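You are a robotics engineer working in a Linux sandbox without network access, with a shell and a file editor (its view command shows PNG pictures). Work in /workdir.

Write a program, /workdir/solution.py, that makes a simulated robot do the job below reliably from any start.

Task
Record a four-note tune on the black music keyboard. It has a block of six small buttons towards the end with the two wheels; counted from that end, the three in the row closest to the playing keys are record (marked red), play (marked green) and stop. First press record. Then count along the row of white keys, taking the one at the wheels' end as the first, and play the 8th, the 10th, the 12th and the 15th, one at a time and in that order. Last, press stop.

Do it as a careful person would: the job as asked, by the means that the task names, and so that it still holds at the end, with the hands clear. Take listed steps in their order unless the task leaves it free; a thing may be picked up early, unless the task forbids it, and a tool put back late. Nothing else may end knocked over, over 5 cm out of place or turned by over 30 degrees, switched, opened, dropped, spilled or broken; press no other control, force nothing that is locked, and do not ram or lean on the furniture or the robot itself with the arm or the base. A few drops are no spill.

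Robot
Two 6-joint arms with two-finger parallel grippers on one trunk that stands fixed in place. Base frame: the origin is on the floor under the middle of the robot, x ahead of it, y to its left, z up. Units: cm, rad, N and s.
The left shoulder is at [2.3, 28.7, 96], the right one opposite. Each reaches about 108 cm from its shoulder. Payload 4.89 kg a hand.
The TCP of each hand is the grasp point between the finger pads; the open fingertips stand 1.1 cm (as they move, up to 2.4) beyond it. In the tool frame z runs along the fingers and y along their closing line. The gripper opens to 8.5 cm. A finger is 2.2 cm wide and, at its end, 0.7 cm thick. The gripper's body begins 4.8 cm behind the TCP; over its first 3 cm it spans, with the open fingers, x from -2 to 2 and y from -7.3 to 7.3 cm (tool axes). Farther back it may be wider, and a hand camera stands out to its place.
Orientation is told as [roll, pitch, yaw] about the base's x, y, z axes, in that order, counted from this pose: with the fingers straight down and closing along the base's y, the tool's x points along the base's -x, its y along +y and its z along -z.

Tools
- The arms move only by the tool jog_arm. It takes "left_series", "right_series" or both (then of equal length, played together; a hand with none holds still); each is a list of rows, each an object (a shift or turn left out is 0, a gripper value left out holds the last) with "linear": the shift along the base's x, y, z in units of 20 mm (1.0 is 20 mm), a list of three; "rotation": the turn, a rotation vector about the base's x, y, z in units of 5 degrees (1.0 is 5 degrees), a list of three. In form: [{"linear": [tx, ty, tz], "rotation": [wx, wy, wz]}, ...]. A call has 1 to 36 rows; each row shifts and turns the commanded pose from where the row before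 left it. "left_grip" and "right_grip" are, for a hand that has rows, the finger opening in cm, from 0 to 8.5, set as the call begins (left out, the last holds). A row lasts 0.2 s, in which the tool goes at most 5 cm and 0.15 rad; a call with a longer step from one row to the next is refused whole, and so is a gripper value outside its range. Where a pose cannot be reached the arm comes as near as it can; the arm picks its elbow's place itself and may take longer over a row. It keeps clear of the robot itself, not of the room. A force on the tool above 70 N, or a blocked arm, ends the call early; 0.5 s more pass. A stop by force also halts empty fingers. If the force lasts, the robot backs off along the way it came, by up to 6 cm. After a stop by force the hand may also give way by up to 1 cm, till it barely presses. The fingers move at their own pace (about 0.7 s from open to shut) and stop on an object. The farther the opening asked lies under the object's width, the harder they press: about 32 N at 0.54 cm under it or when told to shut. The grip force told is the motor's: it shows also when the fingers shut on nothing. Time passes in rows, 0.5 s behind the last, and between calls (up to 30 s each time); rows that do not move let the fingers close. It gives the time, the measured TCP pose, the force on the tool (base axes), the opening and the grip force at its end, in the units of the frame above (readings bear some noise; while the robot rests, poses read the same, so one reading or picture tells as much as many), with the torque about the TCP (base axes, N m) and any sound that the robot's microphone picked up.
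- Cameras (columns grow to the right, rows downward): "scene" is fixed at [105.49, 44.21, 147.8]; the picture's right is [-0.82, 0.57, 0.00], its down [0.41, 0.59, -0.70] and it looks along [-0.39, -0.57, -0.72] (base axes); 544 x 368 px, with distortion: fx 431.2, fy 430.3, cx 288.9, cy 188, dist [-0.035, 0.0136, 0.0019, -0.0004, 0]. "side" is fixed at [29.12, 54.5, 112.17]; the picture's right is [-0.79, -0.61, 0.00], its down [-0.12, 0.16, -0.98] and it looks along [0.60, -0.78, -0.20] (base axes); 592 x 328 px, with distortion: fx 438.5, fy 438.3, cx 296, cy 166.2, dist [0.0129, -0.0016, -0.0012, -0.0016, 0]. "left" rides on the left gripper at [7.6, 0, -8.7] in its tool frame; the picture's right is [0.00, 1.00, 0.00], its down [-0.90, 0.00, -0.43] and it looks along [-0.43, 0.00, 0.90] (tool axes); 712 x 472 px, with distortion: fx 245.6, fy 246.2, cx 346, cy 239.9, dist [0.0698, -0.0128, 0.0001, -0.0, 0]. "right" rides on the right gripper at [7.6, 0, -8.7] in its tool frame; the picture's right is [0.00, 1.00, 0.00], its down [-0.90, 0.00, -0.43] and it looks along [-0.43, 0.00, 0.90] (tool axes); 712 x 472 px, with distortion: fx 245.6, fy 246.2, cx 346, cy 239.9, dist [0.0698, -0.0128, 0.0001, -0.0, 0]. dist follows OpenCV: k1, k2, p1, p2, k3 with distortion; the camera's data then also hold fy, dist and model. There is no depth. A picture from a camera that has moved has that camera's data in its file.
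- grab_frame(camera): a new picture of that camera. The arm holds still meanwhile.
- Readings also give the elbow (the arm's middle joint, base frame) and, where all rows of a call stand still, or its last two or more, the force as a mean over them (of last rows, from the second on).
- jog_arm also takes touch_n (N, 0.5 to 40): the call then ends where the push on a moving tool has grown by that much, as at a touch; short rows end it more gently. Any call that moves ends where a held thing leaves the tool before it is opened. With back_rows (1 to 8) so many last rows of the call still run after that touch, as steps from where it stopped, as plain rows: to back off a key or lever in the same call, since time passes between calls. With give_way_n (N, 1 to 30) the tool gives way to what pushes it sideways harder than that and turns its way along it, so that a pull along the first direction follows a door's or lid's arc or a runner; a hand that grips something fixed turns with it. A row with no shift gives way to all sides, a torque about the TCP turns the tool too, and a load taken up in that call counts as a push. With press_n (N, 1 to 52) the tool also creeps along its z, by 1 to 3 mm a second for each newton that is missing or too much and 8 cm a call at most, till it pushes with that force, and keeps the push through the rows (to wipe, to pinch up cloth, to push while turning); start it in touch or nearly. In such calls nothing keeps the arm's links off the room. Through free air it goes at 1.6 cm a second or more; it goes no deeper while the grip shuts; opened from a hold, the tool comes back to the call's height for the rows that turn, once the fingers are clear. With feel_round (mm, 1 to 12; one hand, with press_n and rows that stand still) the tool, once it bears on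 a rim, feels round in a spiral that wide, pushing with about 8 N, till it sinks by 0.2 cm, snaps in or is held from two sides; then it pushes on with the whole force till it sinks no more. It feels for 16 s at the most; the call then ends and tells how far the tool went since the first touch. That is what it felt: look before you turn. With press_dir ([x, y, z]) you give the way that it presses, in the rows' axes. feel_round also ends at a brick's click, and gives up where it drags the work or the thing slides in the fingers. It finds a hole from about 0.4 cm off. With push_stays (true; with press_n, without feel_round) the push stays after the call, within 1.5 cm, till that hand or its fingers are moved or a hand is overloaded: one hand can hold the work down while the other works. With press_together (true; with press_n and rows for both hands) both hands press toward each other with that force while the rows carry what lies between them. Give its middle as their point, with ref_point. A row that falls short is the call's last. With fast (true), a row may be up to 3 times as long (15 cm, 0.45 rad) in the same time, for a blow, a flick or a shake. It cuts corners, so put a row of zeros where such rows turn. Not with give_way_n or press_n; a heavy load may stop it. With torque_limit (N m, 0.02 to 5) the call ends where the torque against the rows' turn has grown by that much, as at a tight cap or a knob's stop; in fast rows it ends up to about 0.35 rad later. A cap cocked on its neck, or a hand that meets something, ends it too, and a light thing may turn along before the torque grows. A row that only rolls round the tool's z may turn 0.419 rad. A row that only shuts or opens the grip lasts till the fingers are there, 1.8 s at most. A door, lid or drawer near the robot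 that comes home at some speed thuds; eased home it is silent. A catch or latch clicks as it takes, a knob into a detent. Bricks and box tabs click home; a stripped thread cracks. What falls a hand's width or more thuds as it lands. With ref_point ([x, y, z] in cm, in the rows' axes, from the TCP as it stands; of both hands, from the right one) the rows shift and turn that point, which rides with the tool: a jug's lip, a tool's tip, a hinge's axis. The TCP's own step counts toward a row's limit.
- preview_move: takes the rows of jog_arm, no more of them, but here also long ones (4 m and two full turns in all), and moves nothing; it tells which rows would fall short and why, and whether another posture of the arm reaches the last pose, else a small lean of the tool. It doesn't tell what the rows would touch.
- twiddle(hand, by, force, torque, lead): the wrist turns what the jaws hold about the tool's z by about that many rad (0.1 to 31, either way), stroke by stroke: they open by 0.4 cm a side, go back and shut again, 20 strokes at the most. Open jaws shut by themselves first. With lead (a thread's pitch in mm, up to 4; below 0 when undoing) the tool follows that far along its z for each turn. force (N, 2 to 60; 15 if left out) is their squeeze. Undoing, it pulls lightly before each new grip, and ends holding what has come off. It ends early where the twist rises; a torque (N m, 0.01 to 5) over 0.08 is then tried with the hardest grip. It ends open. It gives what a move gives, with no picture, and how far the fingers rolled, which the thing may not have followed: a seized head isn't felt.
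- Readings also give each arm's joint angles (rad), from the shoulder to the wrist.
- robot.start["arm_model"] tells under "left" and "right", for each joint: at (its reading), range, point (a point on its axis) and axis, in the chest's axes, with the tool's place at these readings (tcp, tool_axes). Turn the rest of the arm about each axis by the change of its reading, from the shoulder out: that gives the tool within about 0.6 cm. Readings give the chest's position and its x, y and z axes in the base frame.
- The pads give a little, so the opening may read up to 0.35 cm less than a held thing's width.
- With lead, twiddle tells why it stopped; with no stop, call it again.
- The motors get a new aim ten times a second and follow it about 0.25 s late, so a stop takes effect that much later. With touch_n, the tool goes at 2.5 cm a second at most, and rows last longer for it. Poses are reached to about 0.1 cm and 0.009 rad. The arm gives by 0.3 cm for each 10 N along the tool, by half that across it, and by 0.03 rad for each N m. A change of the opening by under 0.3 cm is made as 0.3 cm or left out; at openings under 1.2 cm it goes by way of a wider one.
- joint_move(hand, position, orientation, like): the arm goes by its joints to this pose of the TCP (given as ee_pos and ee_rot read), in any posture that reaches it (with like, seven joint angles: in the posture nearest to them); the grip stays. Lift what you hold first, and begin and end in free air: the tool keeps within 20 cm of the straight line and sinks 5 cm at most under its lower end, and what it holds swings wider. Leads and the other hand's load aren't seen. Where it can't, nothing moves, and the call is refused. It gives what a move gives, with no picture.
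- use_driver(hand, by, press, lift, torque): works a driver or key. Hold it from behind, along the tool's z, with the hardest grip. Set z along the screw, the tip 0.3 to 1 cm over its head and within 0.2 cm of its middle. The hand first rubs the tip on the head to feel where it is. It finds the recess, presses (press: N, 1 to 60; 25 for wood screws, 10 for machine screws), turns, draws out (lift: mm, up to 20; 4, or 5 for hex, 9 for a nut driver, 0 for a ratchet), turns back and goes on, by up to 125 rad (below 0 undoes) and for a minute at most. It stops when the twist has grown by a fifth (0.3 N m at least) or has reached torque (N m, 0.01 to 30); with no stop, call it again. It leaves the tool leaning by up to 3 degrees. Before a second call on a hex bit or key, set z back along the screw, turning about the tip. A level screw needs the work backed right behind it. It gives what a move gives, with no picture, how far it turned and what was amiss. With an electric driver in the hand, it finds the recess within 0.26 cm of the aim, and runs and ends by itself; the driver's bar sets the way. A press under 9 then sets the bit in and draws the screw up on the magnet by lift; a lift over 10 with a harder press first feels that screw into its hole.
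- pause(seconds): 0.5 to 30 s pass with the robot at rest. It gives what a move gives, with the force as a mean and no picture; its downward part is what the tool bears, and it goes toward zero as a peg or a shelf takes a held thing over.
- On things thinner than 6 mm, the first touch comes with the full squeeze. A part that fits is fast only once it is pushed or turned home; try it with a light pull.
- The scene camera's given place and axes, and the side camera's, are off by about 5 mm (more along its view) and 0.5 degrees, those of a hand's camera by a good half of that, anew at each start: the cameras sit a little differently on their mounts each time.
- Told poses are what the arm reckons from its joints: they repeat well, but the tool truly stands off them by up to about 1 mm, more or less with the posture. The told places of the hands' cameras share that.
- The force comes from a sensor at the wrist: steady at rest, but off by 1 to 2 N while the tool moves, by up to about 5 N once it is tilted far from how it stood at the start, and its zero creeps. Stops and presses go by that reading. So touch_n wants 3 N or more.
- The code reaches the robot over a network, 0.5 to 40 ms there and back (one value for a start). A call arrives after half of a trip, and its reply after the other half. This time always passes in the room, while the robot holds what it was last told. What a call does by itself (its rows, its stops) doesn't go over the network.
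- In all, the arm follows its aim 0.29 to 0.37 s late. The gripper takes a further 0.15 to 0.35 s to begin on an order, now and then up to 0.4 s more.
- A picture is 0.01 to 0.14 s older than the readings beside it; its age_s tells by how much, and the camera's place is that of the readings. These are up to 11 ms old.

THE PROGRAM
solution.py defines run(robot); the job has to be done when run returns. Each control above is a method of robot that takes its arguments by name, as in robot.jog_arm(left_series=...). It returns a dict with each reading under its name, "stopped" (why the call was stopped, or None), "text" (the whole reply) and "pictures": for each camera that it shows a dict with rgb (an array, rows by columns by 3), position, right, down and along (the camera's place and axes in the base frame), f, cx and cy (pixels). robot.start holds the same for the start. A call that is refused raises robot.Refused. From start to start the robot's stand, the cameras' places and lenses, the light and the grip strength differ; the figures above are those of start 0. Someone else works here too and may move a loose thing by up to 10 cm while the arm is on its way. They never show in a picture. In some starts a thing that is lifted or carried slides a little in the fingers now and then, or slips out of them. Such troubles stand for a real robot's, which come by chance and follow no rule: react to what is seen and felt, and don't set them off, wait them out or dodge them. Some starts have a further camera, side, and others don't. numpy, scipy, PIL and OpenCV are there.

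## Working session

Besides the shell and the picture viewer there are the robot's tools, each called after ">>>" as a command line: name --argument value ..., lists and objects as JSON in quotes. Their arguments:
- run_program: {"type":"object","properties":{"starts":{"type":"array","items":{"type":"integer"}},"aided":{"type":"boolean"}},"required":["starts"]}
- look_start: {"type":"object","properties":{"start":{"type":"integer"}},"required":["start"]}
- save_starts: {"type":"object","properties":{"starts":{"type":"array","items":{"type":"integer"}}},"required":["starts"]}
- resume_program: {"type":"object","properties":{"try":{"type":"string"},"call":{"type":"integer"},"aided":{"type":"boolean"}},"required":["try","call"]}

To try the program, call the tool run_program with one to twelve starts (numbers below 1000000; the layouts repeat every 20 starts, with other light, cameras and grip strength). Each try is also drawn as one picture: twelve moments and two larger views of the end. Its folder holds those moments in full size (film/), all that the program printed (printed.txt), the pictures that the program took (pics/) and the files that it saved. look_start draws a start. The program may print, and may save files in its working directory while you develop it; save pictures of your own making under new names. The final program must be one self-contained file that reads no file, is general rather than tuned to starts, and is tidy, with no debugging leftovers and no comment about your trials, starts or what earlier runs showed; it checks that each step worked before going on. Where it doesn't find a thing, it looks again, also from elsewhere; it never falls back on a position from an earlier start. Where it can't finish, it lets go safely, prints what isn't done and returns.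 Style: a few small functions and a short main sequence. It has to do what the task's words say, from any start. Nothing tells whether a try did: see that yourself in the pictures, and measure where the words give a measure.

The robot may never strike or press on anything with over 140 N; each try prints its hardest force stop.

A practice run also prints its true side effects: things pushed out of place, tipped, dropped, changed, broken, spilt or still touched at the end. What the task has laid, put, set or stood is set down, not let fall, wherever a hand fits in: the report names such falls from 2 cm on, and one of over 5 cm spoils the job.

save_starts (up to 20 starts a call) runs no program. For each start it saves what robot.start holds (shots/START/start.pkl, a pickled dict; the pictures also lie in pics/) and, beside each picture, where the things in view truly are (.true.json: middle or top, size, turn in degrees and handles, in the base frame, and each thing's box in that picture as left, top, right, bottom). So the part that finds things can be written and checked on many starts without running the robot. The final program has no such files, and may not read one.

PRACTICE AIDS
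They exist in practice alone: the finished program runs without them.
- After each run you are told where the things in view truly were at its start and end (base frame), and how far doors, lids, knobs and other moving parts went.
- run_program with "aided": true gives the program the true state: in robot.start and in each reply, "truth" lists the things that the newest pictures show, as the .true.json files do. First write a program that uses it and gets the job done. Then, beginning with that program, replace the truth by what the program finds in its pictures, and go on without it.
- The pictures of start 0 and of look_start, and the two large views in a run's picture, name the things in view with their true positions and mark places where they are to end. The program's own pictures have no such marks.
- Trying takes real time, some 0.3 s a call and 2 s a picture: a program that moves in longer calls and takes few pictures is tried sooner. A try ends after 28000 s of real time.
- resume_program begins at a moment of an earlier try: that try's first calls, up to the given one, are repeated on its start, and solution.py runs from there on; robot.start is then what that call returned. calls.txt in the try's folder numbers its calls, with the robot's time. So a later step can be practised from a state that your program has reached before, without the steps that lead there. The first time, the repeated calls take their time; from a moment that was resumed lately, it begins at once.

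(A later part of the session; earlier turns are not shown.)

```bash
cd /workdir; python3 -c "
import pickle,json,glob
for i in range(20):
    s=pickle.load(open(f'shots/{i}/start.pkl','rb'))
    T={}
    for f in glob.glob(f'shots/{i}/pics/*.true.json'):
        d=json.load(open(f))
        if isinstance(d,dict): d=d.get('things',d)
        for t in d: T[t['name']]=t
    print(i,s['left_ee_pos'],s['right_ee_pos'],s['chest position'] if 'chest position' in s else '',list(s['pictures']),s['pictures']['scene']['position'], s['pictures']['scene']['rgb'].shape, s['pictures']['left']['rgb'].shape, s['pictures']['left']['f'])
    for n,t in T.items():
        if 'piano' in n or 'button' in n: print('    ',n,{k:v for k,v in t.items() if k not in('name','box')})
"
```

```text
0 [54.0, 14.9, 102.52] [52.24, -20.23, 105.15] [-0.02, 0.02, 95.98] ['scene', 'right', 'left', 'side'] [105.49  44.21 147.8 ] (368, 544, 3) (472, 712, 3) 245.6
     keyboard record button {'centre': [100.7, 9.4, 81.2], 'handles': [[100.7, 9.4, 81.4]], 'moves': 'slides', 'axis': [0.08, 0.0, -1.0], 'now': -0.0, 'shut_open': [0.0, 0.2]}
     C3 piano key {'centre': [87.0, -1.9, 79.2], 'handles': [[82.9, -2.0, 79.6]], 'moves': 'turns', 'axis': [-0.03, -1.0, 0.0], 'pivot': [100.9, -2.5, 79.0], 'now': -0.0, 'shut_open': [0.0, 3.0]}
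     E3 piano key {'centre': [86.9, -7.1, 79.2], 'handles': [[82.8, -6.7, 79.6]], 'moves': 'turns', 'axis': [-0.03, -1.0, 0.0], 'pivot': [100.8, -7.2, 79.0], 'now': -0.0, 'shut_open': [0.0, 3.0]}
     G3 piano key {'centre': [86.6, -11.5, 79.2], 'handles': [[82.7, -11.4, 79.6]], 'moves': 'turns', 'axis': [-0.03, -1.0, 0.0], 'pivot': [100.7, -11.9, 79.0], 'now': -0.0, 'shut_open': [0.0, 3.0]}
     C4 piano key {'centre': [86.5, -18.4, 79.2], 'handles': [[82.5, -18.5, 79.6]], 'moves': 'turns', 'axis': [-0.03, -1.0, 0.0], 'pivot': [100.5, -19.0, 79.0], 'now': -0.0, 'shut_open': [0.0, 3.0]}
     keyboard stop button {'centre': [100.5, 1.4, 81.2], 'handles': [[100.5, 1.4, 81.4]], 'moves': 'slides', 'axis': [0.08, 0.0, -1.0], 'now': -0.0, 'shut_open': [0.0, 0.2]}
1 [52.02, 20.82, 105.92] [62.27, -18.67, 107.41] [-0.01, 0.02, 96.0] ['scene', 'right', 'left', 'side'] [113.55 -44.47 143.2 ] (368, 544, 3) (472, 712, 3) 245.6
     keyboard record button {'centre': [95.7, 19.4, 81.2], 'handles': [[95.7, 19.4, 81.4]], 'moves': 'slides', 'axis': [0.08, 0.0, -1.0], 'now': -0.0, 'shut_open': [0.0, 0.2]}
     C3 piano key {'centre': [82.0, 8.1, 79.2], 'handles': [[77.9, 8.0, 79.6]], 'moves': 'turns', 'axis': [-0.03, -1.0, 0.0], 'pivot': [95.9, 7.5, 79.0], 'now': -0.0, 'shut_open': [0.0, 3.0]}
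     E3 piano key {'centre': [81.9, 3.0, 79.2], 'handles': [[77.8, 3.3, 79.6]], 'moves': 'turns', 'axis': [-0.03, -1.0, 0.0], 'pivot': [95.8, 2.8, 79.0], 'now': -0.0, 'shut_open': [0.0, 3.0]}
     G3 piano key {'centre': [81.6, -1.5, 79.2], 'handles': [[77.7, -1.4, 79.6]], 'moves': 'turns', 'axis': [-0.03, -1.0, 0.0], 'pivot': [95.7, -1.9, 79.0], 'now': -0.0, 'shut_open': [0.0, 3.0]}
     C4 piano key {'centre': [81.5, -8.4, 79.2], 'handles': [[77.5, -8.5, 79.6]], 'moves': 'turns', 'axis': [-0.03, -1.0, 0.0], 'pivot': [95.5, -9.0, 79.0], 'now': -0.0, 'shut_open': [0.0, 3.0]}
     keyboard stop button {'centre': [95.5, 11.4, 81.2], 'handles': [[95.5, 11.4, 81.4]], 'moves': 'slides', 'axis': [0.08, 0.0, -1.0], 'now': -0.0, 'shut_open': [0.0, 0.2]}
     menu mouse button {'centre': [68.7, -15.0, 76.4], 'handles': [[68.8, -14.9, 77.0]], 'moves': 'slides', 'axis': [0.0, 0.0, -1.0], 'now': -0.0, 'shut_open': [0.0, 0.1]}
     main mouse button {'centre': [68.7, -12.4, 76.3], 'handles': [[68.7, -12.5, 77.0]], 'moves': 'slides', 'axis': [0.0, 0.0, -1.0], 'now': -0.0, 'shut_open': [0.0, 0.1]}
2 [52.98, 18.16, 110.03] [55.27, -21.47, 103.31] [0.01, 0.02, 95.99] ['scene', 'right', 'left', 'side'] [ 93.11 -65.72 133.98] (368, 544, 3) (472, 712, 3) 245.6
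     keyboard record button {'centre': [95.7, 14.4, 81.2], 'handles': [[95.7, 14.4, 81.4]], 'moves': 'slides', 'axis': [0.08, 0.0, -1.0], 'now': -0.0, 'shut_open': [0.0, 0.2]}
     C3 piano key {'centre': [82.0, 3.1, 79.2], 'handles': [[77.9, 3.0, 79.6]], 'moves': 'turns', 'axis': [-0.03, -1.0, 0.0], 'pivot': [95.9, 2.5, 79.0], 'now': -0.0, 'shut_open': [0.0, 3.0]}
     E3 piano key {'centre': [81.9, -2.0, 79.2], 'handles': [[77.8, -1.7, 79.6]], 'moves': 'turns', 'axis': [-0.03, -1.0, 0.0], 'pivot': [95.8, -2.2, 79.0], 'now': -0.0, 'shut_open': [0.0, 3.0]}
     G3 piano key {'centre': [81.6, -6.5, 79.2], 'handles': [[77.7, -6.4, 79.6]], 'moves': 'turns', 'axis': [-0.03, -1.0, 0.0], 'pivot': [95.7, -6.9, 79.0], 'now': -0.0, 'shut_open': [0.0, 3.0]}
     C4 piano key {'centre': [81.5, -13.4, 79.2], 'handles': [[77.5, -13.5, 79.6]], 'moves': 'turns', 'axis': [-0.03, -1.0, 0.0], 'pivot': [95.5, -14.0, 79.0], 'now': -0.0, 'shut_open': [0.0, 3.0]}
     keyboard stop button {'centre': [95.5, 6.4, 81.2], 'handles': [[95.5, 6.4, 81.4]], 'moves': 'slides', 'axis': [0.08, 0.0, -1.0], 'now': -0.0, 'shut_open': [0.0, 0.2]}
     menu mouse button {'centre': [68.7, -20.0, 76.4], 'handles': [[68.8, -19.9, 77.0]], 'moves': 'slides', 'axis': [0.0, 0.0, -1.0], 'now': -0.0, 'shut_open': [0.0, 0.1]}
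     main mouse button {'centre': [68.7, -17.4, 76.3], 'handles': [[68.7, -17.5, 77.0]], 'moves': 'slides', 'axis': [0.0, 0.0, -1.0], 'now': -0.0, 'shut_open': [0.0, 0.1]}
3 [60.69, 19.31, 101.21] [63.74, -36.25, 100.77] [-0.01, 0.0, 96.01] ['scene', 'right', 'left', 'side'] [105.45  35.51 154.83] (368, 544, 3) (472, 712, 3) 245.6
     keyboard record button {'centre': [100.7, 9.4, 81.2], 'handles': [[100.7, 9.4, 81.4]], 'moves': 'slides', 'axis': [0.08, 0.0, -1.0], 'now': -0.0, 'shut_open': [0.0, 0.2]}
     C3 piano key {'centre': [87.0, -1.9, 79.2], 'handles': [[82.9, -2.0, 79.6]], 'moves': 'turns', 'axis': [-0.03, -1.0, 0.0], 'pivot': [100.9, -2.5, 79.0], 'now': -0.0, 'shut_open': [0.0, 3.0]}
     E3 piano key {'centre': [86.9, -7.1, 79.2], 'handles': [[82.8, -6.7, 79.6]], 'moves': 'turns', 'axis': [-0.03, -1.0, 0.0], 'pivot': [100.8, -7.2, 79.0], 'now': -0.0, 'shut_open': [0.0, 3.0]}
     G3 piano key {'centre': [86.6, -11.5, 79.2], 'handles': [[82.7, -11.4, 79.6]], 'moves': 'turns', 'axis': [-0.03, -1.0, 0.0], 'pivot': [100.7, -11.9, 79.0], 'now': -0.0, 'shut_open': [0.0, 3.0]}
     C4 piano key {'centre': [86.5, -18.4, 79.2], 'handles': [[82.5, -18.5, 79.6]], 'moves': 'turns', 'axis': [-0.03, -1.0, 0.0], 'pivot': [100.5, -19.0, 79.0], 'now': -0.0, 'shut_open': [0.0, 3.0]}
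     keyboard stop button {'centre': [100.5, 1.4, 81.2], 'handles': [[100.5, 1.4, 81.4]], 'moves': 'slides', 'axis': [0.08, 0.0, -1.0], 'now': -0.0, 'shut_open': [0.0, 0.2]}
     menu mouse button {'centre': [73.7, -25.0, 76.4], 'handles': [[73.8, -24.9, 77.0]], 'moves': 'slides', 'axis': [0.0, 0.0, -1.0], 'now': -0.0, 'shut_open': [0.0, 0.1]}
4 [68.67, 37.24, 106.33] [52.28, -20.36, 110.36] [0.0, 0.01, 96.0] ['scene', 'right', 'left', 'side'] [ 99.85 -43.8  155.36] (368, 544, 3) (472, 712, 3) 245.6
     keyboard record button {'centre': [95.7, 19.4, 81.2], 'handles': [[95.7, 19.4, 81.4]], 'moves': 'slides', 'axis': [0.08, 0.0, -1.0], 'now': -0.0, 'shut_open': [0.0, 0.2]}
     C3 piano key {'centre': [82.0, 8.1, 79.2], 'handles': [[77.9, 8.0, 79.6]], 'moves': 'turns', 'axis': [-0.03, -1.0, 0.0], 'pivot': [95.9, 7.5, 79.0], 'now': -0.0, 'shut_open': [0.0, 3.0]}
     E3 piano key {'centre': [81.9, 3.0, 79.2], 'handles': [[77.8, 3.3, 79.6]], 'moves': 'turns', 'axis': [-0.03, -1.0, 0.0], 'pivot': [95.8, 2.8, 79.0], 'now': -0.0, 'shut_open': [0.0, 3.0]}
     G3 piano key {'centre': [81.6, -1.5, 79.2], 'handles': [[77.7, -1.4, 79.6]], 'moves': 'turns', 'axis': [-0.03, -1.0, 0.0], 'pivot': [95.7, -1.9, 79.0], 'now': -0.0, 'shut_open': [0.0, 3.0]}
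     C4 piano key {'centre': [81.5, -8.4, 79.2], 'handles': [[77.5, -8.5, 79.6]], 'moves': 'turns', 'axis': [-0.03, -1.0, 0.0], 'pivot': [95.5, -9.0, 79.0], 'now': -0.0, 'shut_open': [0.0, 3.0]}
     keyboard stop button {'centre': [95.5, 11.4, 81.2], 'handles': [[95.5, 11.4, 81.4]], 'moves': 'slides', 'axis': [0.08, 0.0, -1.0], 'now': -0.0, 'shut_open': [0.0, 0.2]}
     C2 piano key {'centre': [82.5, 24.5, 79.2], 'handles': [[78.4, 24.4, 79.6]], 'moves': 'turns', 'axis': [-0.03, -1.0, 0.0], 'pivot': [96.4, 23.9, 79.0], 'now': -0.0, 'shut_open': [0.0, 3.0]}
     D2 piano key {'centre': [82.4, 22.0, 79.2], 'handles': [[78.3, 22.1, 79.6]], 'moves': 'turns', 'axis': [-0.03, -1.0, 0.0], 'pivot': [96.3, 21.6, 79.0], 'now': -0.0, 'shut_open': [0.0, 3.0]}
5 [51.78, 21.51, 103.19] [59.16, -27.91, 108.11] [0.0, -0.01, 96.0] ['scene', 'right', 'left', 'side'] [ 90.33  58.33 141.37] (368, 544, 3) (472, 712, 3) 245.6
     keyboard record button {'centre': [95.7, 14.4, 81.2], 'handles': [[95.7, 14.4, 81.4]], 'moves': 'slides', 'axis': [0.08, 0.0, -1.0], 'now': -0.0, 'shut_open': [0.0, 0.2]}
     C3 piano key {'centre': [82.0, 3.1, 79.2], 'handles': [[77.9, 3.0, 79.6]], 'moves': 'turns', 'axis': [-0.03, -1.0, 0.0], 'pivot': [95.9, 2.5, 79.0], 'now': -0.0, 'shut_open': [0.0, 3.0]}
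     E3 piano key {'centre': [81.9, -2.0, 79.2], 'handles': [[77.8, -1.7, 79.6]], 'moves': 'turns', 'axis': [-0.03, -1.0, 0.0], 'pivot': [95.8, -2.2, 79.0], 'now': -0.0, 'shut_open': [0.0, 3.0]}
     G3 piano key {'centre': [81.6, -6.5, 79.2], 'handles': [[77.7, -6.4, 79.6]], 'moves': 'turns', 'axis': [-0.03, -1.0, 0.0], 'pivot': [95.7, -6.9, 79.0], 'now': -0.0, 'shut_open': [0.0, 3.0]}
     C4 piano key {'centre': [81.5, -13.4, 79.2], 'handles': [[77.5, -13.5, 79.6]], 'moves': 'turns', 'axis': [-0.03, -1.0, 0.0], 'pivot': [95.5, -14.0, 79.0], 'now': -0.0, 'shut_open': [0.0, 3.0]}
     keyboard stop button {'centre': [95.5, 6.4, 81.2], 'handles': [[95.5, 6.4, 81.4]], 'moves': 'slides', 'axis': [0.08, 0.0, -1.0], 'now': -0.0, 'shut_open': [0.0, 0.2]}
6 [54.2, 14.46, 100.78] [51.11, -23.09, 109.57] [-0.01, -0.01, 96.01] ['scene', 'right', 'left', 'side'] [106.5  -48.52 153.  ] (368, 544, 3) (472, 712, 3) 245.6
     keyboard record button {'centre': [100.7, 9.4, 81.2], 'handles': [[100.7, 9.4, 81.4]], 'moves': 'slides', 'axis': [0.08, 0.0, -1.0], 'now': -0.0, 'shut_open': [0.0, 0.2]}
     C3 piano key {'centre': [87.0, -1.9, 79.2], 'handles': [[82.9, -2.0, 79.6]], 'moves': 'turns', 'axis': [-0.03, -1.0, 0.0], 'pivot': [100.9, -2.5, 79.0], 'now': -0.0, 'shut_open': [0.0, 3.0]}
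     E3 piano key {'centre': [86.9, -7.1, 79.2], 'handles': [[82.8, -6.7, 79.6]], 'moves': 'turns', 'axis': [-0.03, -1.0, 0.0], 'pivot': [100.8, -7.2, 79.0], 'now': -0.0, 'shut_open': [0.0, 3.0]}
     G3 piano key {'centre': [86.6, -11.5, 79.2], 'handles': [[82.7, -11.4, 79.6]], 'moves': 'turns', 'axis': [-0.03, -1.0, 0.0], 'pivot': [100.7, -11.9, 79.0], 'now': -0.0, 'shut_open': [0.0, 3.0]}
     C4 piano key {'centre': [86.5, -18.4, 79.2], 'handles': [[82.5, -18.5, 79.6]], 'moves': 'turns', 'axis': [-0.03, -1.0, 0.0], 'pivot': [100.5, -19.0, 79.0], 'now': -0.0, 'shut_open': [0.0, 3.0]}
     keyboard stop button {'centre': [100.5, 1.4, 81.2], 'handles': [[100.5, 1.4, 81.4]], 'moves': 'slides', 'axis': [0.08, 0.0, -1.0], 'now': -0.0, 'shut_open': [0.0, 0.2]}
7 [56.33, 25.72, 103.61] [67.56, -28.0, 99.79] [-0.01, -0.01, 96.0] ['scene', 'right', 'left', 'side'] [ 94.89  46.84 153.47] (368, 544, 3) (472, 712, 3) 245.6
     keyboard record button {'centre': [95.7, 19.4, 81.2], 'handles': [[95.7, 19.4, 81.4]], 'moves': 'slides', 'axis': [0.08, 0.0, -1.0], 'now': -0.0, 'shut_open': [0.0, 0.2]}
     C3 piano key {'centre': [82.0, 8.1, 79.2], 'handles': [[77.9, 8.0, 79.6]], 'moves': 'turns', 'axis': [-0.03, -1.0, 0.0], 'pivot': [95.9, 7.5, 79.0], 'now': -0.0, 'shut_open': [0.0, 3.0]}
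     E3 piano key {'centre': [81.9, 3.0, 79.2], 'handles': [[77.8, 3.3, 79.6]], 'moves': 'turns', 'axis': [-0.03, -1.0, 0.0], 'pivot': [95.8, 2.8, 79.0], 'now': -0.0, 'shut_open': [0.0, 3.0]}
     G3 piano key {'centre': [81.6, -1.5, 79.2], 'handles': [[77.7, -1.4, 79.6]], 'moves': 'turns', 'axis': [-0.03, -1.0, 0.0], 'pivot': [95.7, -1.9, 79.0], 'now': -0.0, 'shut_open': [0.0, 3.0]}
     C4 piano key {'centre': [81.5, -8.4, 79.2], 'handles': [[77.5, -8.5, 79.6]], 'moves': 'turns', 'axis': [-0.03, -1.0, 0.0], 'pivot': [95.5, -9.0, 79.0], 'now': -0.0, 'shut_open': [0.0, 3.0]}
     keyboard stop button {'centre': [95.5, 11.4, 81.2], 'handles': [[95.5, 11.4, 81.4]], 'moves': 'slides', 'axis': [0.08, 0.0, -1.0], 'now': -0.0, 'shut_open': [0.0, 0.2]}
     D5 piano key {'centre': [81.0, -27.4, 79.2], 'handles': [[76.9, -27.3, 79.6]], 'moves': 'turns', 'axis': [-0.03, -1.0, 0.0], 'pivot': [94.9, -27.8, 79.0], 'now': -0.0, 'shut_open': [0.0, 3.0]}
     E5 piano key {'centre': [80.9, -30.0, 79.2], 'handles': [[76.9, -29.6, 79.6]], 'moves': 'turns', 'axis': [-0.03, -1.0, 0.0], 'pivot': [94.9, -30.1, 79.0], 'now': -0.0, 'shut_open': [0.0, 3.0]}
     F5 piano key {'centre': [80.7, -31.9, 79.2], 'handles': [[76.8, -32.0, 79.6]], 'moves': 'turns', 'axis': [-0.03, -1.0, 0.0], 'pivot': [94.8, -32.5, 79.0], 'now': -0.0, 'shut_open': [0.0, 3.0]}
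     C5 piano key {'centre': [81.1, -24.8, 79.2], 'handles': [[77.0, -24.9, 79.6]], 'moves': 'turns', 'axis': [-0.03, -1.0, 0.0], 'pivot': [95.0, -25.4, 79.0], 'now': -0.0, 'shut_open': [0.0, 3.0]}
     B4 piano key {'centre': [81.0, -22.9, 79.2], 'handles': [[77.1, -22.6, 79.6]], 'moves': 'turns', 'axis': [-0.03, -1.0, 0.0], 'pivot': [95.1, -23.1, 79.0], 'now': -0.0, 'shut_open': [0.0, 3.0]}
     G5 piano key {'centre': [80.7, -34.4, 79.2], 'handles': [[76.7, -34.3, 79.6]], 'moves': 'turns', 'axis': [-0.03, -1.0, 0.0], 'pivot': [94.7, -34.8, 79.0], 'now': -0.0, 'shut_open': [0.0, 3.0]}
     A4 piano key {'centre': [81.0, -20.4, 79.2], 'handles': [[77.1, -20.2, 79.6]], 'moves': 'turns', 'axis': [-0.03, -1.0, 0.0], 'pivot': [95.1, -20.7, 79.0], 'now': -0.0, 'shut_open': [0.0, 3.0]}
     A5 piano key {'centre': [80.6, -36.9, 79.2], 'handles': [[76.7, -36.7, 79.6]], 'moves': 'turns', 'axis': [-0.03, -1.0, 0.0], 'pivot': [94.7, -37.2, 79.0], 'now': -0.0, 'shut_open': [0.0, 3.0]}
     D sharp 5 piano key {'centre': [84.5, -28.9, 79.8], 'handles': [[82.1, -28.8, 80.9]], 'moves': 'turns', 'axis': [-0.03, -1.0, 0.0], 'pivot': [94.9, -29.2, 79.0], 'now': -0.0, 'shut_open': [0.0, 3.0]}
     C sharp 5 piano key {'centre': [84.6, -26.1, 79.8], 'handles': [[82.2, -26.1, 80.9]], 'moves': 'turns', 'axis': [-0.03, -1.0, 0.0], 'pivot': [95.0, -26.4, 79.0], 'now': -0.0, 'shut_open': [0.0, 3.0]}
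8 [56.1, 25.23, 108.88] [55.63, -27.95, 106.38] [0.01, -0.01, 95.99] ['scene', 'right', 'left', 'side'] [110.21 -40.25 154.62] (368, 544, 3) (472, 712, 3) 245.6
     keyboard record button {'centre': [95.7, 14.4, 81.2], 'handles': [[95.7, 14.4, 81.4]], 'moves': 'slides', 'axis': [0.08, 0.0, -1.0], 'now': -0.0, 'shut_open': [0.0, 0.2]}
     C3 piano key {'centre': [82.0, 3.1, 79.2], 'handles': [[77.9, 3.0, 79.6]], 'moves': 'turns', 'axis': [-0.03, -1.0, 0.0], 'pivot': [95.9, 2.5, 79.0], 'now': -0.0, 'shut_open': [0.0, 3.0]}
     E3 piano key {'centre': [81.9, -2.0, 79.2], 'handles': [[77.8, -1.7, 79.6]], 'moves': 'turns', 'axis': [-0.03, -1.0, 0.0], 'pivot': [95.8, -2.2, 79.0], 'now': -0.0, 'shut_open': [0.0, 3.0]}
     G3 piano key {'centre': [81.6, -6.5, 79.2], 'handles': [[77.7, -6.4, 79.6]], 'moves': 'turns', 'axis': [-0.03, -1.0, 0.0], 'pivot': [95.7, -6.9, 79.0], 'now': -0.0, 'shut_open': [0.0, 3.0]}
     C4 piano key {'centre': [81.5, -13.4, 79.2], 'handles': [[77.5, -13.5, 79.6]], 'moves': 'turns', 'axis': [-0.03, -1.0, 0.0], 'pivot': [95.5, -14.0, 79.0], 'now': -0.0, 'shut_open': [0.0, 3.0]}
     keyboard stop button {'centre': [95.5, 6.4, 81.2], 'handles': [[95.5, 6.4, 81.4]], 'moves': 'slides', 'axis': [0.08, 0.0, -1.0], 'now': -0.0, 'shut_open': [0.0, 0.2]}
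     menu mouse button {'centre': [68.7, -20.0, 76.4], 'handles': [[68.8, -19.9, 77.0]], 'moves': 'slides', 'axis': [0.0, 0.0, -1.0], 'now': -0.0, 'shut_open': [0.0, 0.1]}
< truncated lines 82-100 >
...': [81.0, -20.4, 79.2], 'handles': [[77.1, -20.2, 79.6]], 'moves': 'turns', 'axis': [-0.03, -1.0, 0.0], 'pivot': [95.1, -20.7, 79.0], 'now': -0.0, 'shut_open': [0.0, 3.0]}
     G4 piano key {'centre': [81.1, -17.9, 79.2], 'handles': [[77.2, -17.9, 79.6]], 'moves': 'turns', 'axis': [-0.03, -1.0, 0.0], 'pivot': [95.2, -18.4, 79.0], 'now': -0.0, 'shut_open': [0.0, 3.0]}
     B4 piano key {'centre': [81.0, -22.9, 79.2], 'handles': [[77.1, -22.6, 79.6]], 'moves': 'turns', 'axis': [-0.03, -1.0, 0.0], 'pivot': [95.1, -23.1, 79.0], 'now': -0.0, 'shut_open': [0.0, 3.0]}
     main mouse button {'centre': [68.7, -12.4, 76.3], 'handles': [[68.7, -12.5, 77.0]], 'moves': 'slides', 'axis': [0.0, 0.0, -1.0], 'now': -0.0, 'shut_open': [0.0, 0.1]}
     F4 piano key {'centre': [81.2, -15.4, 79.2], 'handles': [[77.3, -15.5, 79.6]], 'moves': 'turns', 'axis': [-0.03, -1.0, 0.0], 'pivot': [95.3, -16.0, 79.0], 'now': -0.0, 'shut_open': [0.0, 3.0]}
11 [56.49, 21.52, 100.75] [63.6, -29.6, 107.8] [0.0, 0.01, 95.99] ['scene', 'right', 'left', 'side'] [113.4   34.22 149.35] (368, 544, 3) (472, 712, 3) 245.6
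     keyboard record button {'centre': [95.7, 14.4, 81.2], 'handles': [[95.7, 14.4, 81.4]], 'moves': 'slides', 'axis': [0.08, 0.0, -1.0], 'now': -0.0, 'shut_open': [0.0, 0.2]}
     C3 piano key {'centre': [82.0, 3.1, 79.2], 'handles': [[77.9, 3.0, 79.6]], 'moves': 'turns', 'axis': [-0.03, -1.0, 0.0], 'pivot': [95.9, 2.5, 79.0], 'now': -0.0, 'shut_open': [0.0, 3.0]}
     E3 piano key {'centre': [81.9, -2.0, 79.2], 'handles': [[77.8, -1.7, 79.6]], 'moves': 'turns', 'axis': [-0.03, -1.0, 0.0], 'pivot': [95.8, -2.2, 79.0], 'now': -0.0, 'shut_open': [0.0, 3.0]}
     G3 piano key {'centre': [81.6, -6.5, 79.2], 'handles': [[77.7, -6.4, 79.6]], 'moves': 'turns', 'axis': [-0.03, -1.0, 0.0], 'pivot': [95.7, -6.9, 79.0], 'now': -0.0, 'shut_open': [0.0, 3.0]}
     C4 piano key {'centre': [81.5, -13.4, 79.2], 'handles': [[77.5, -13.5, 79.6]], 'moves': 'turns', 'axis': [-0.03, -1.0, 0.0], 'pivot': [95.5, -14.0, 79.0], 'now': -0.0, 'shut_open': [0.0, 3.0]}
     keyboard stop button {'centre': [95.5, 6.4, 81.2], 'handles': [[95.5, 6.4, 81.4]], 'moves': 'slides', 'axis': [0.08, 0.0, -1.0], 'now': -0.0, 'shut_open': [0.0, 0.2]}
12 [51.8, 21.43, 107.23] [61.77, -34.73, 103.77] [0.01, 0.01, 96.02] ['scene', 'right', 'left', 'side'] [117.37  45.79 145.99] (368, 544, 3) (472, 712, 3) 245.6
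     keyboard record button {'centre': [100.7, 9.4, 81.2], 'handles': [[100.7, 9.4, 81.4]], 'moves': 'slides', 'axis': [0.08, 0.0, -1.0], 'now': -0.0, 'shut_open': [0.0, 0.2]}
     C3 piano key {'centre': [87.0, -1.9, 79.2], 'handles': [[82.9, -2.0, 79.6]], 'moves': 'turns', 'axis': [-0.03, -1.0, 0.0], 'pivot': [100.9, -2.5, 79.0], 'now': -0.0, 'shut_open': [0.0, 3.0]}
     E3 piano key {'centre': [86.9, -7.1, 79.2], 'handles': [[82.8, -6.7, 79.6]], 'moves': 'turns', 'axis': [-0.03, -1.0, 0.0], 'pivot': [100.8, -7.2, 79.0], 'now': -0.0, 'shut_open': [0.0, 3.0]}
     G3 piano key {'centre': [86.6, -11.5, 79.2], 'handles': [[82.7, -11.4, 79.6]], 'moves': 'turns', 'axis': [-0.03, -1.0, 0.0], 'pivot': [100.7, -11.9, 79.0], 'now': -0.0, 'shut_open': [0.0, 3.0]}
     C4 piano key {'centre': [86.5, -18.4, 79.2], 'handles': [[82.5, -18.5, 79.6]], 'moves': 'turns', 'axis': [-0.03, -1.0, 0.0], 'pivot': [100.5, -19.0, 79.0], 'now': -0.0, 'shut_open': [0.0, 3.0]}
     keyboard stop button {'centre': [100.5, 1.4, 81.2], 'handles': [[100.5, 1.4, 81.4]], 'moves': 'slides', 'axis': [0.08, 0.0, -1.0], 'now': -0.0, 'shut_open': [0.0, 0.2]}
     menu mouse button {'centre': [73.7, -25.0, 76.4], 'handles': [[73.8, -24.9, 77.0]], 'moves': 'slides', 'axis': [0.0, 0.0, -1.0], 'now': -0.0, 'shut_open': [0.0, 0.1]}
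     main mouse button {'centre': [73.7, -22.4, 76.3], 'handles': [[73.7, -22.5, 77.0]], 'moves': 'slides', 'axis': [0.0, 0.0, -1.0], 'now': -0.0, 'shut_open': [0.0, 0.1]}
     B4 piano key {'centre': [86.0, -32.9, 79.2], 'handles': [[82.1, -32.6, 79.6]], 'moves': 'turns', 'axis': [-0.03, -1.0, 0.0], 'pivot': [100.1, -33.1, 79.0], 'now': -0.0, 'shut_open': [0.0, 3.0]}
     C5 piano key {'centre': [86.1, -34.8, 79.2], 'handles': [[82.0, -34.9, 79.6]], 'moves': 'turns', 'axis': [-0.03, -1.0, 0.0], 'pivot': [100.0, -35.4, 79.0], 'now': -0.0, 'shut_open': [0.0, 3.0]}
     D5 piano key {'centre': [86.0, -37.4, 79.2], 'handles': [[81.9, -37.3, 79.6]], 'moves': 'turns', 'axis': [-0.03, -1.0, 0.0], 'pivot': [99.9, -37.8, 79.0], 'now': -0.0, 'shut_open': [0.0, 3.0]}
     A4 piano key {'centre': [86.0, -30.4, 79.2], 'handles': [[82.1, -30.2, 79.6]], 'moves': 'turns', 'axis': [-0.03, -1.0, 0.0], 'pivot': [100.1, -30.7, 79.0], 'now': -0.0, 'shut_open': [0.0, 3.0]}
13 [52.16, 20.44, 108.41] [54.11, -14.56, 110.33] [0.02, 0.0, 95.99] ['scene', 'right', 'left', 'side'] [107.75  58.29 134.98] (368, 544, 3) (472, 712, 3) 245.6
     keyboard record button {'centre': [95.7, 19.4, 81.2], 'handles': [[95.7, 19.4, 81.4]], 'moves': 'slides', 'axis': [0.08, 0.0, -1.0], 'now': -0.0, 'shut_open': [0.0, 0.2]}
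     C3 piano key {'centre': [82.0, 8.1, 79.2], 'handles': [[77.9, 8.0, 79.6]], 'moves': 'turns', 'axis': [-0.03, -1.0, 0.0], 'pivot': [95.9, 7.5, 79.0], 'now': -0.0, 'shut_open': [0.0, 3.0]}
     E3 piano key {'centre': [81.9, 3.0, 79.2], 'handles': [[77.8, 3.3, 79.6]], 'moves': 'turns', 'axis': [-0.03, -1.0, 0.0], 'pivot': [95.8, 2.8, 79.0], 'now': -0.0, 'shut_open': [0.0, 3.0]}
     G3 piano key {'centre': [81.6, -1.5, 79.2], 'handles': [[77.7, -1.4, 79.6]], 'moves': 'turns', 'axis': [-0.03, -1.0, 0.0], 'pivot': [95.7, -1.9, 79.0], 'now': -0.0, 'shut_open': [0.0, 3.0]}
     C4 piano key {'centre': [81.5, -8.4, 79.2], 'handles': [[77.5, -8.5, 79.6]], 'moves': 'turns', 'axis': [-0.03, -1.0, 0.0], 'pivot': [95.5, -9.0, 79.0], 'now': -0.0, 'shut_open': [0.0, 3.0]}
     keyboard stop button {'centre': [95.5, 11.4, 81.2], 'handles': [[95.5, 11.4, 81.4]], 'moves': 'slides', 'axis': [0.08, 0.0, -1.0], 'now': -0.0, 'shut_open': [0.0, 0.2]}
14 [54.53, 28.15, 109.09] [58.63, -22.77, 104.99] [0.0, 0.01, 95.99] ['scene', 'right', 'left', 'side'] [ 97.27  57.27 148.5 ] (368, 544, 3) (472, 712, 3) 245.6
     keyboard record button {'centre': [95.7, 14.4, 81.2], 'handles': [[95.7, 14.4, 81.4]], 'moves': 'slides', 'axis': [0.08, 0.0, -1.0], 'now': -0.0, 'shut_open': [0.0, 0.2]}
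     C3 piano key {'centre': [82.0, 3.1, 79.2], 'handles': [[77.9, 3.0, 79.6]], 'moves': 'turns', 'axis': [-0.03, -1.0, 0.0], 'pivot': [95.9, 2.5, 79.0], 'now': -0.0, 'shut_open': [0.0, 3.0]}
     E3 piano key {'centre': [81.9, -2.0, 79.2], 'handles': [[77.8, -1.7, 79.6]], 'moves': 'turns', 'axis': [-0.03, -1.0, 0.0], 'pivot': [95.8, -2.2, 79.0], 'now': -0.0, 'shut_open': [0.0, 3.0]}
     G3 piano key {'centre': [81.6, -6.5, 79.2], 'handles': [[77.7, -6.4, 79.6]], 'moves': 'turns', 'axis': [-0.03, -1.0, 0.0], 'pivot': [95.7, -6.9, 79.0], 'now': -0.0, 'shut_open': [0.0, 3.0]}
     C4 piano key {'centre': [81.5, -13.4, 79.2], 'handles': [[77.5, -13.5, 79.6]], 'moves': 'turns', 'axis': [-0.03, -1.0, 0.0], 'pivot': [95.5, -14.0, 79.0], 'now': -0.0, 'shut_open': [0.0, 3.0]}
     keyboard stop button {'centre': [95.5, 6.4, 81.2], 'handles': [[95.5, 6.4, 81.4]], 'moves': 'slides', 'axis': [0.08, 0.0, -1.0], 'now': -0.0, 'shut_open': [0.0, 0.2]}
     menu mouse button {'centre': [68.7, -20.0, 76.4], 'handles': [[68.8, -19.9, 77.0]], 'moves': 'slides', 'axis': [0.0, 0.0, -1.0], 'now': -0.0, 'shut_open': [0.0, 0.1]}
     main mouse button {'centre': [68.7, -17.4, 76.3], 'handles': [[68.7, -17.5, 77.0]], 'moves': 'slides', 'axis': [0.0, 0.0, -1.0], 'now': -0.0, 'shut_open': [0.0, 0.1]}
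15 [59.29, 35.34, 102.22] [64.02, -19.56, 108.07] [-0.0, 0.01, 96.0] ['scene', 'right', 'left', 'side'] [114.84  48.05 146.45] (368, 544, 3) (472, 712, 3) 245.6
     keyboard record button {'centre': [95.7, 19.4, 81.2], 'handles': [[95.7, 19.4, 81.4]], 'moves': 'slides', 'axis': [0.08, 0.0, -1.0], 'now': -0.0, 'shut_open': [0.0, 0.2]}
     C3 piano key {'centre': [82.0, 8.1, 79.2], 'handles': [[77.9, 8.0, 79.6]], 'moves': 'turns', 'axis': [-0.03, -1.0, 0.0], 'pivot': [95.9, 7.5, 79.0], 'now': -0.0, 'shut_open': [0.0, 3.0]}
     E3 piano key {'centre': [81.9, 3.0, 79.2], 'handles': [[77.8, 3.3, 79.6]], 'moves': 'turns', 'axis': [-0.03, -1.0, 0.0], 'pivot': [95.8, 2.8, 79.0], 'now': -0.0, 'shut_open': [0.0, 3.0]}
     G3 piano key {'centre': [81.6, -1.5, 79.2], 'handles': [[77.7, -1.4, 79.6]], 'moves': 'turns', 'axis': [-0.03, -1.0, 0.0], 'pivot': [95.7, -1.9, 79.0], 'now': -0.0, 'shut_open': [0.0, 3.0]}
     C4 piano key {'centre': [81.5, -8.4, 79.2], 'handles': [[77.5, -8.5, 79.6]], 'moves': 'turns', 'axis': [-0.03, -1.0, 0.0], 'pivot': [95.5, -9.0, 79.0], 'now': -0.0, 'shut_open': [0.0, 3.0]}
     keyboard stop button {'centre': [95.5, 11.4, 81.2], 'handles': [[95.5, 11.4, 81.4]], 'moves': 'slides', 'axis': [0.08, 0.0, -1.0], 'now': -0.0, 'shut_open': [0.0, 0.2]}
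16 [51.28, 22.66, 100.93] [62.21, -21.16, 107.81] [-0.01, -0.0, 96.0] ['scene', 'right', 'left', 'side'] [110.58 -50.03 138.53] (368, 544, 3) (472, 712, 3) 245.6
     keyboard record button {'centre': [95.7, 14.4, 81.2], 'handles': [[95.7, 14.4, 81.4]], 'moves': 'slides', 'axis': [0.08, 0.0, -1.0], 'now': -0.0, 'shut_open': [0.0, 0.2]}
     C3 piano key {'centre': [82.0, 3.1, 79.2], 'handles': [[77.9, 3.0, 79.6]], 'moves': 'turns', 'axis': [-0.03, -1.0, 0.0], 'pivot': [95.9, 2.5, 79.0], 'now': -0.0, 'shut_open': [0.0, 3.0]}
     E3 piano key {'centre': [81.9, -2.0, 79.2], 'handles': [[77.8, -1.7, 79.6]], 'moves': 'turns', 'axis': [-0.03, -1.0, 0.0], 'pivot': [95.8, -2.2, 79.0], 'now': -0.0, 'shut_open': [0.0, 3.0]}
     G3 piano key {'centre': [81.6, -6.5, 79.2], 'handles': [[77.7, -6.4, 79.6]], 'moves': 'turns', 'axis': [-0.03, -1.0, 0.0], 'pivot': [95.7, -6.9, 79.0], 'now': -0.0, 'shut_open': [0.0, 3.0]}
     C4 piano key {'centre': [81.5, -13.4, 79.2], 'handles': [[77.5, -13.5, 79.6]], 'moves': 'turns', 'axis': [-0.03, -1.0, 0.0], 'pivot': [95.5, -14.0, 79.0], 'now': -0.0, 'shut_open': [0.0, 3.0]}
     keyboard stop button {'centre': [95.5, 6.4, 81.2], 'handles': [[95.5, 6.4, 81.4]], 'moves': 'slides', 'axis': [0.08, 0.0, -1.0], 'now': -0.0, 'shut_open': [0.0, 0.2]}
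17 [50.49, 24.36, 105.69] [52.76, -18.99, 109.09] [0.01, 0.01, 95.99] ['scene', 'right', 'left', 'side'] [ 95.   -50.52 147.38] (368, 544, 3) (472, 712, 3) 245.6
     keyboard record button {'centre': [95.7, 19.4, 81.2], 'handles': [[95.7, 19.4, 81.4]], 'moves': 'slides', 'axis': [0.08, 0.0, -1.0], 'now': -0.0, 'shut_open': [0.0, 0.2]}
     C3 piano key {'centre': [82.0, 8.1, 79.2], 'handles': [[77.9, 8.0, 79.6]], 'moves': 'turns', 'axis': [-0.03, -1.0, 0.0], 'pivot': [95.9, 7.5, 79.0], 'now': -0.0, 'shut_open': [0.0, 3.0]}
     E3 piano key {'centre': [81.9, 3.0, 79.2], 'handles': [[77.8, 3.3, 79.6]], 'moves': 'turns', 'axis': [-0.03, -1.0, 0.0], 'pivot': [95.8, 2.8, 79.0], 'now': -0.0, 'shut_open': [0.0, 3.0]}
     G3 piano key {'centre': [81.6, -1.4, 79.2], 'handles': [[77.7, -1.4, 79.6]], 'moves': 'turns', 'axis': [-0.03, -1.0, 0.0], 'pivot': [95.7, -1.9, 79.0], 'now': -0.0, 'shut_open': [0.0, 3.0]}
     C4 piano key {'centre': [81.5, -8.4, 79.2], 'handles': [[77.5, -8.5, 79.6]], 'moves': 'turns', 'axis': [-0.03, -1.0, 0.0], 'pivot': [95.5, -9.0, 79.0], 'now': -0.0, 'shut_open': [0.0, 3.0]}
     keyboard stop button {'centre': [95.5, 11.4, 81.2], 'handles': [[95.5, 11.4, 81.4]], 'moves': 'slides', 'axis': [0.08, 0.0, -1.0], 'now': -0.0, 'shut_open': [0.0, 0.2]}
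18 [64.18, 30.19, 101.23] [61.23, -31.86, 105.88] [-0.01, -0.01, 95.99] ['scene', 'right', 'left', 'side'] [ 96.86 -43.07 159.2 ] (368, 544, 3) (472, 712, 3) 245.6
     keyboard record button {'centre': [95.7, 14.4, 81.2], 'handles': [[95.7, 14.4, 81.4]], 'moves': 'slides', 'axis': [0.08, 0.0, -1.0], 'now': -0.0, 'shut_open': [0.0, 0.2]}
     C3 piano key {'centre': [82.0, 3.1, 79.2], 'handles': [[77.9, 3.0, 79.6]], 'moves': 'turns', 'axis': [-0.03, -1.0, 0.0], 'pivot': [95.9, 2.5, 79.0], 'now': -0.0, 'shut_open': [0.0, 3.0]}
     E3 piano key {'centre': [81.9, -2.0, 79.2], 'handles': [[77.8, -1.7, 79.6]], 'moves': 'turns', 'axis': [-0.03, -1.0, 0.0], 'pivot': [95.8, -2.2, 79.0], 'now': -0.0, 'shut_open': [0.0, 3.0]}
     G3 piano key {'centre': [81.6, -6.5, 79.2], 'handles': [[77.7, -6.4, 79.6]], 'moves': 'turns', 'axis': [-0.03, -1.0, 0.0], 'pivot': [95.7, -6.9, 79.0], 'now': -0.0, 'shut_open': [0.0, 3.0]}
     C4 piano key {'centre': [81.5, -13.4, 79.2], 'handles': [[77.5, -13.5, 79.6]], 'moves': 'turns', 'axis': [-0.03, -1.0, 0.0], 'pivot': [95.5, -14.0, 79.0], 'now': -0.0, 'shut_open': [0.0, 3.0]}
     keyboard stop button {'centre': [95.5, 6.4, 81.2], 'handles': [[95.5, 6.4, 81.4]], 'moves': 'slides', 'axis': [0.08, 0.0, -1.0], 'now': -0.0, 'shut_open': [0.0, 0.2]}
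19 [58.89, 23.41, 108.63] [56.68, -29.21, 100.56] [0.02, -0.01, 96.0] ['scene', 'right', 'left', 'side'] [104.09  54.14 139.05] (368, 544, 3) (472, 712, 3) 245.6
     keyboard record button {'centre': [95.7, 14.4, 81.2], 'handles': [[95.7, 14.4, 81.4]], 'moves': 'slides', 'axis': [0.08, 0.0, -1.0], 'now': -0.0, 'shut_open': [0.0, 0.2]}
     C3 piano key {'centre': [82.0, 3.1, 79.2], 'handles': [[77.9, 3.0, 79.6]], 'moves': 'turns', 'axis': [-0.03, -1.0, 0.0], 'pivot': [95.9, 2.5, 79.0], 'now': -0.0, 'shut_open': [0.0, 3.0]}
     E3 piano key {'centre': [81.9, -2.0, 79.2], 'handles': [[77.8, -1.7, 79.6]], 'moves': 'turns', 'axis': [-0.03, -1.0, 0.0], 'pivot': [95.8, -2.2, 79.0], 'now': -0.0, 'shut_open': [0.0, 3.0]}
     G3 piano key {'centre': [81.6, -6.5, 79.2], 'handles': [[77.7, -6.4, 79.6]], 'moves': 'turns', 'axis': [-0.03, -1.0, 0.0], 'pivot': [95.7, -6.9, 79.0], 'now': -0.0, 'shut_open': [0.0, 3.0]}
     C4 piano key {'centre': [81.5, -13.4, 79.2], 'handles': [[77.5, -13.5, 79.6]], 'moves': 'turns', 'axis': [-0.03, -1.0, 0.0], 'pivot': [95.5, -14.0, 79.0], 'now': -0.0, 'shut_open': [0.0, 3.0]}
     keyboard stop button {'centre': [95.5, 6.4, 81.2], 'handles': [[95.5, 6.4, 81.4]], 'moves': 'slides', 'axis': [0.08, 0.0, -1.0], 'now': -0.0, 'shut_open': [0.0, 0.2]}
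     menu mouse button {'centre': [68.7, -20.0, 76.4], 'handles': [[68.8, -19.9, 77.0]], 'moves': 'slides', 'axis': [0.0, 0.0, -1.0], 'now': -0.0, 'shut_open': [0.0, 0.1]}
     main mouse button {'centre': [68.7, -17.4, 76.3], 'handles': [[68.7, -17.5, 77.0]], 'moves': 'slides', 'axis': [0.0, 0.0, -1.0], 'now': -0.0, 'shut_open': [0.0, 0.1]}
     B4 piano key {'centre': [81.0, -27.9, 79.2], 'handles': [[77.1, -27.6, 79.6]], 'moves': 'turns', 'axis': [-0.03, -1.0, 0.0], 'pivot': [95.1, -28.1, 79.0], 'now': -0.0, 'shut_open': [0.0, 3.0]}
     C5 piano key {'centre': [81.1, -29.8, 79.2], 'handles': [[77.0, -29.9, 79.6]], 'moves': 'turns', 'axis': [-0.03, -1.0, 0.0], 'pivot': [95.0, -30.4, 79.0], 'now': -0.0, 'shut_open': [0.0, 3.0]}
     D5 piano key {'centre': [81.0, -32.4, 79.2], 'handles': [[76.9, -32.3, 79.6]], 'moves': 'turns', 'axis': [-0.03, -1.0, 0.0], 'pivot': [94.9, -32.8, 79.0], 'now': -0.0, 'shut_open': [0.0, 3.0]}
```

```bash
cd /workdir; mkdir -p w; python3 -c "
import pickle,numpy as np,cv2
from PIL import Image
for cam in ['scene','left','side']:
    ims=[]
    for i in range(12):
        s=pickle.load(open(f'shots/{i}/start.pkl','rb'))
        ims.append(s['pictures'][cam]['rgb'])
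    rows=[np.hstack(ims[j*3:j*3+3]) for j in range(4)]
    Image.fromarray(np.vstack(rows)).save(f'w/all_{cam}.png')
s=pickle.load(open('shots/0/start.pkl','rb'))
Image.fromarray(cv2.resize(s['pictures']['scene']['rgb'],None,fx=3,fy=3,interpolation=cv2.INTER_CUBIC)).save('w/s0.png')
Image.fromarray(cv2.resize(s['pictures']['side']['rgb'],None,fx=3,fy=3,interpolation=cv2.INTER_CUBIC)).save('w/s0side.png')
"
```

```text
(no output)
```

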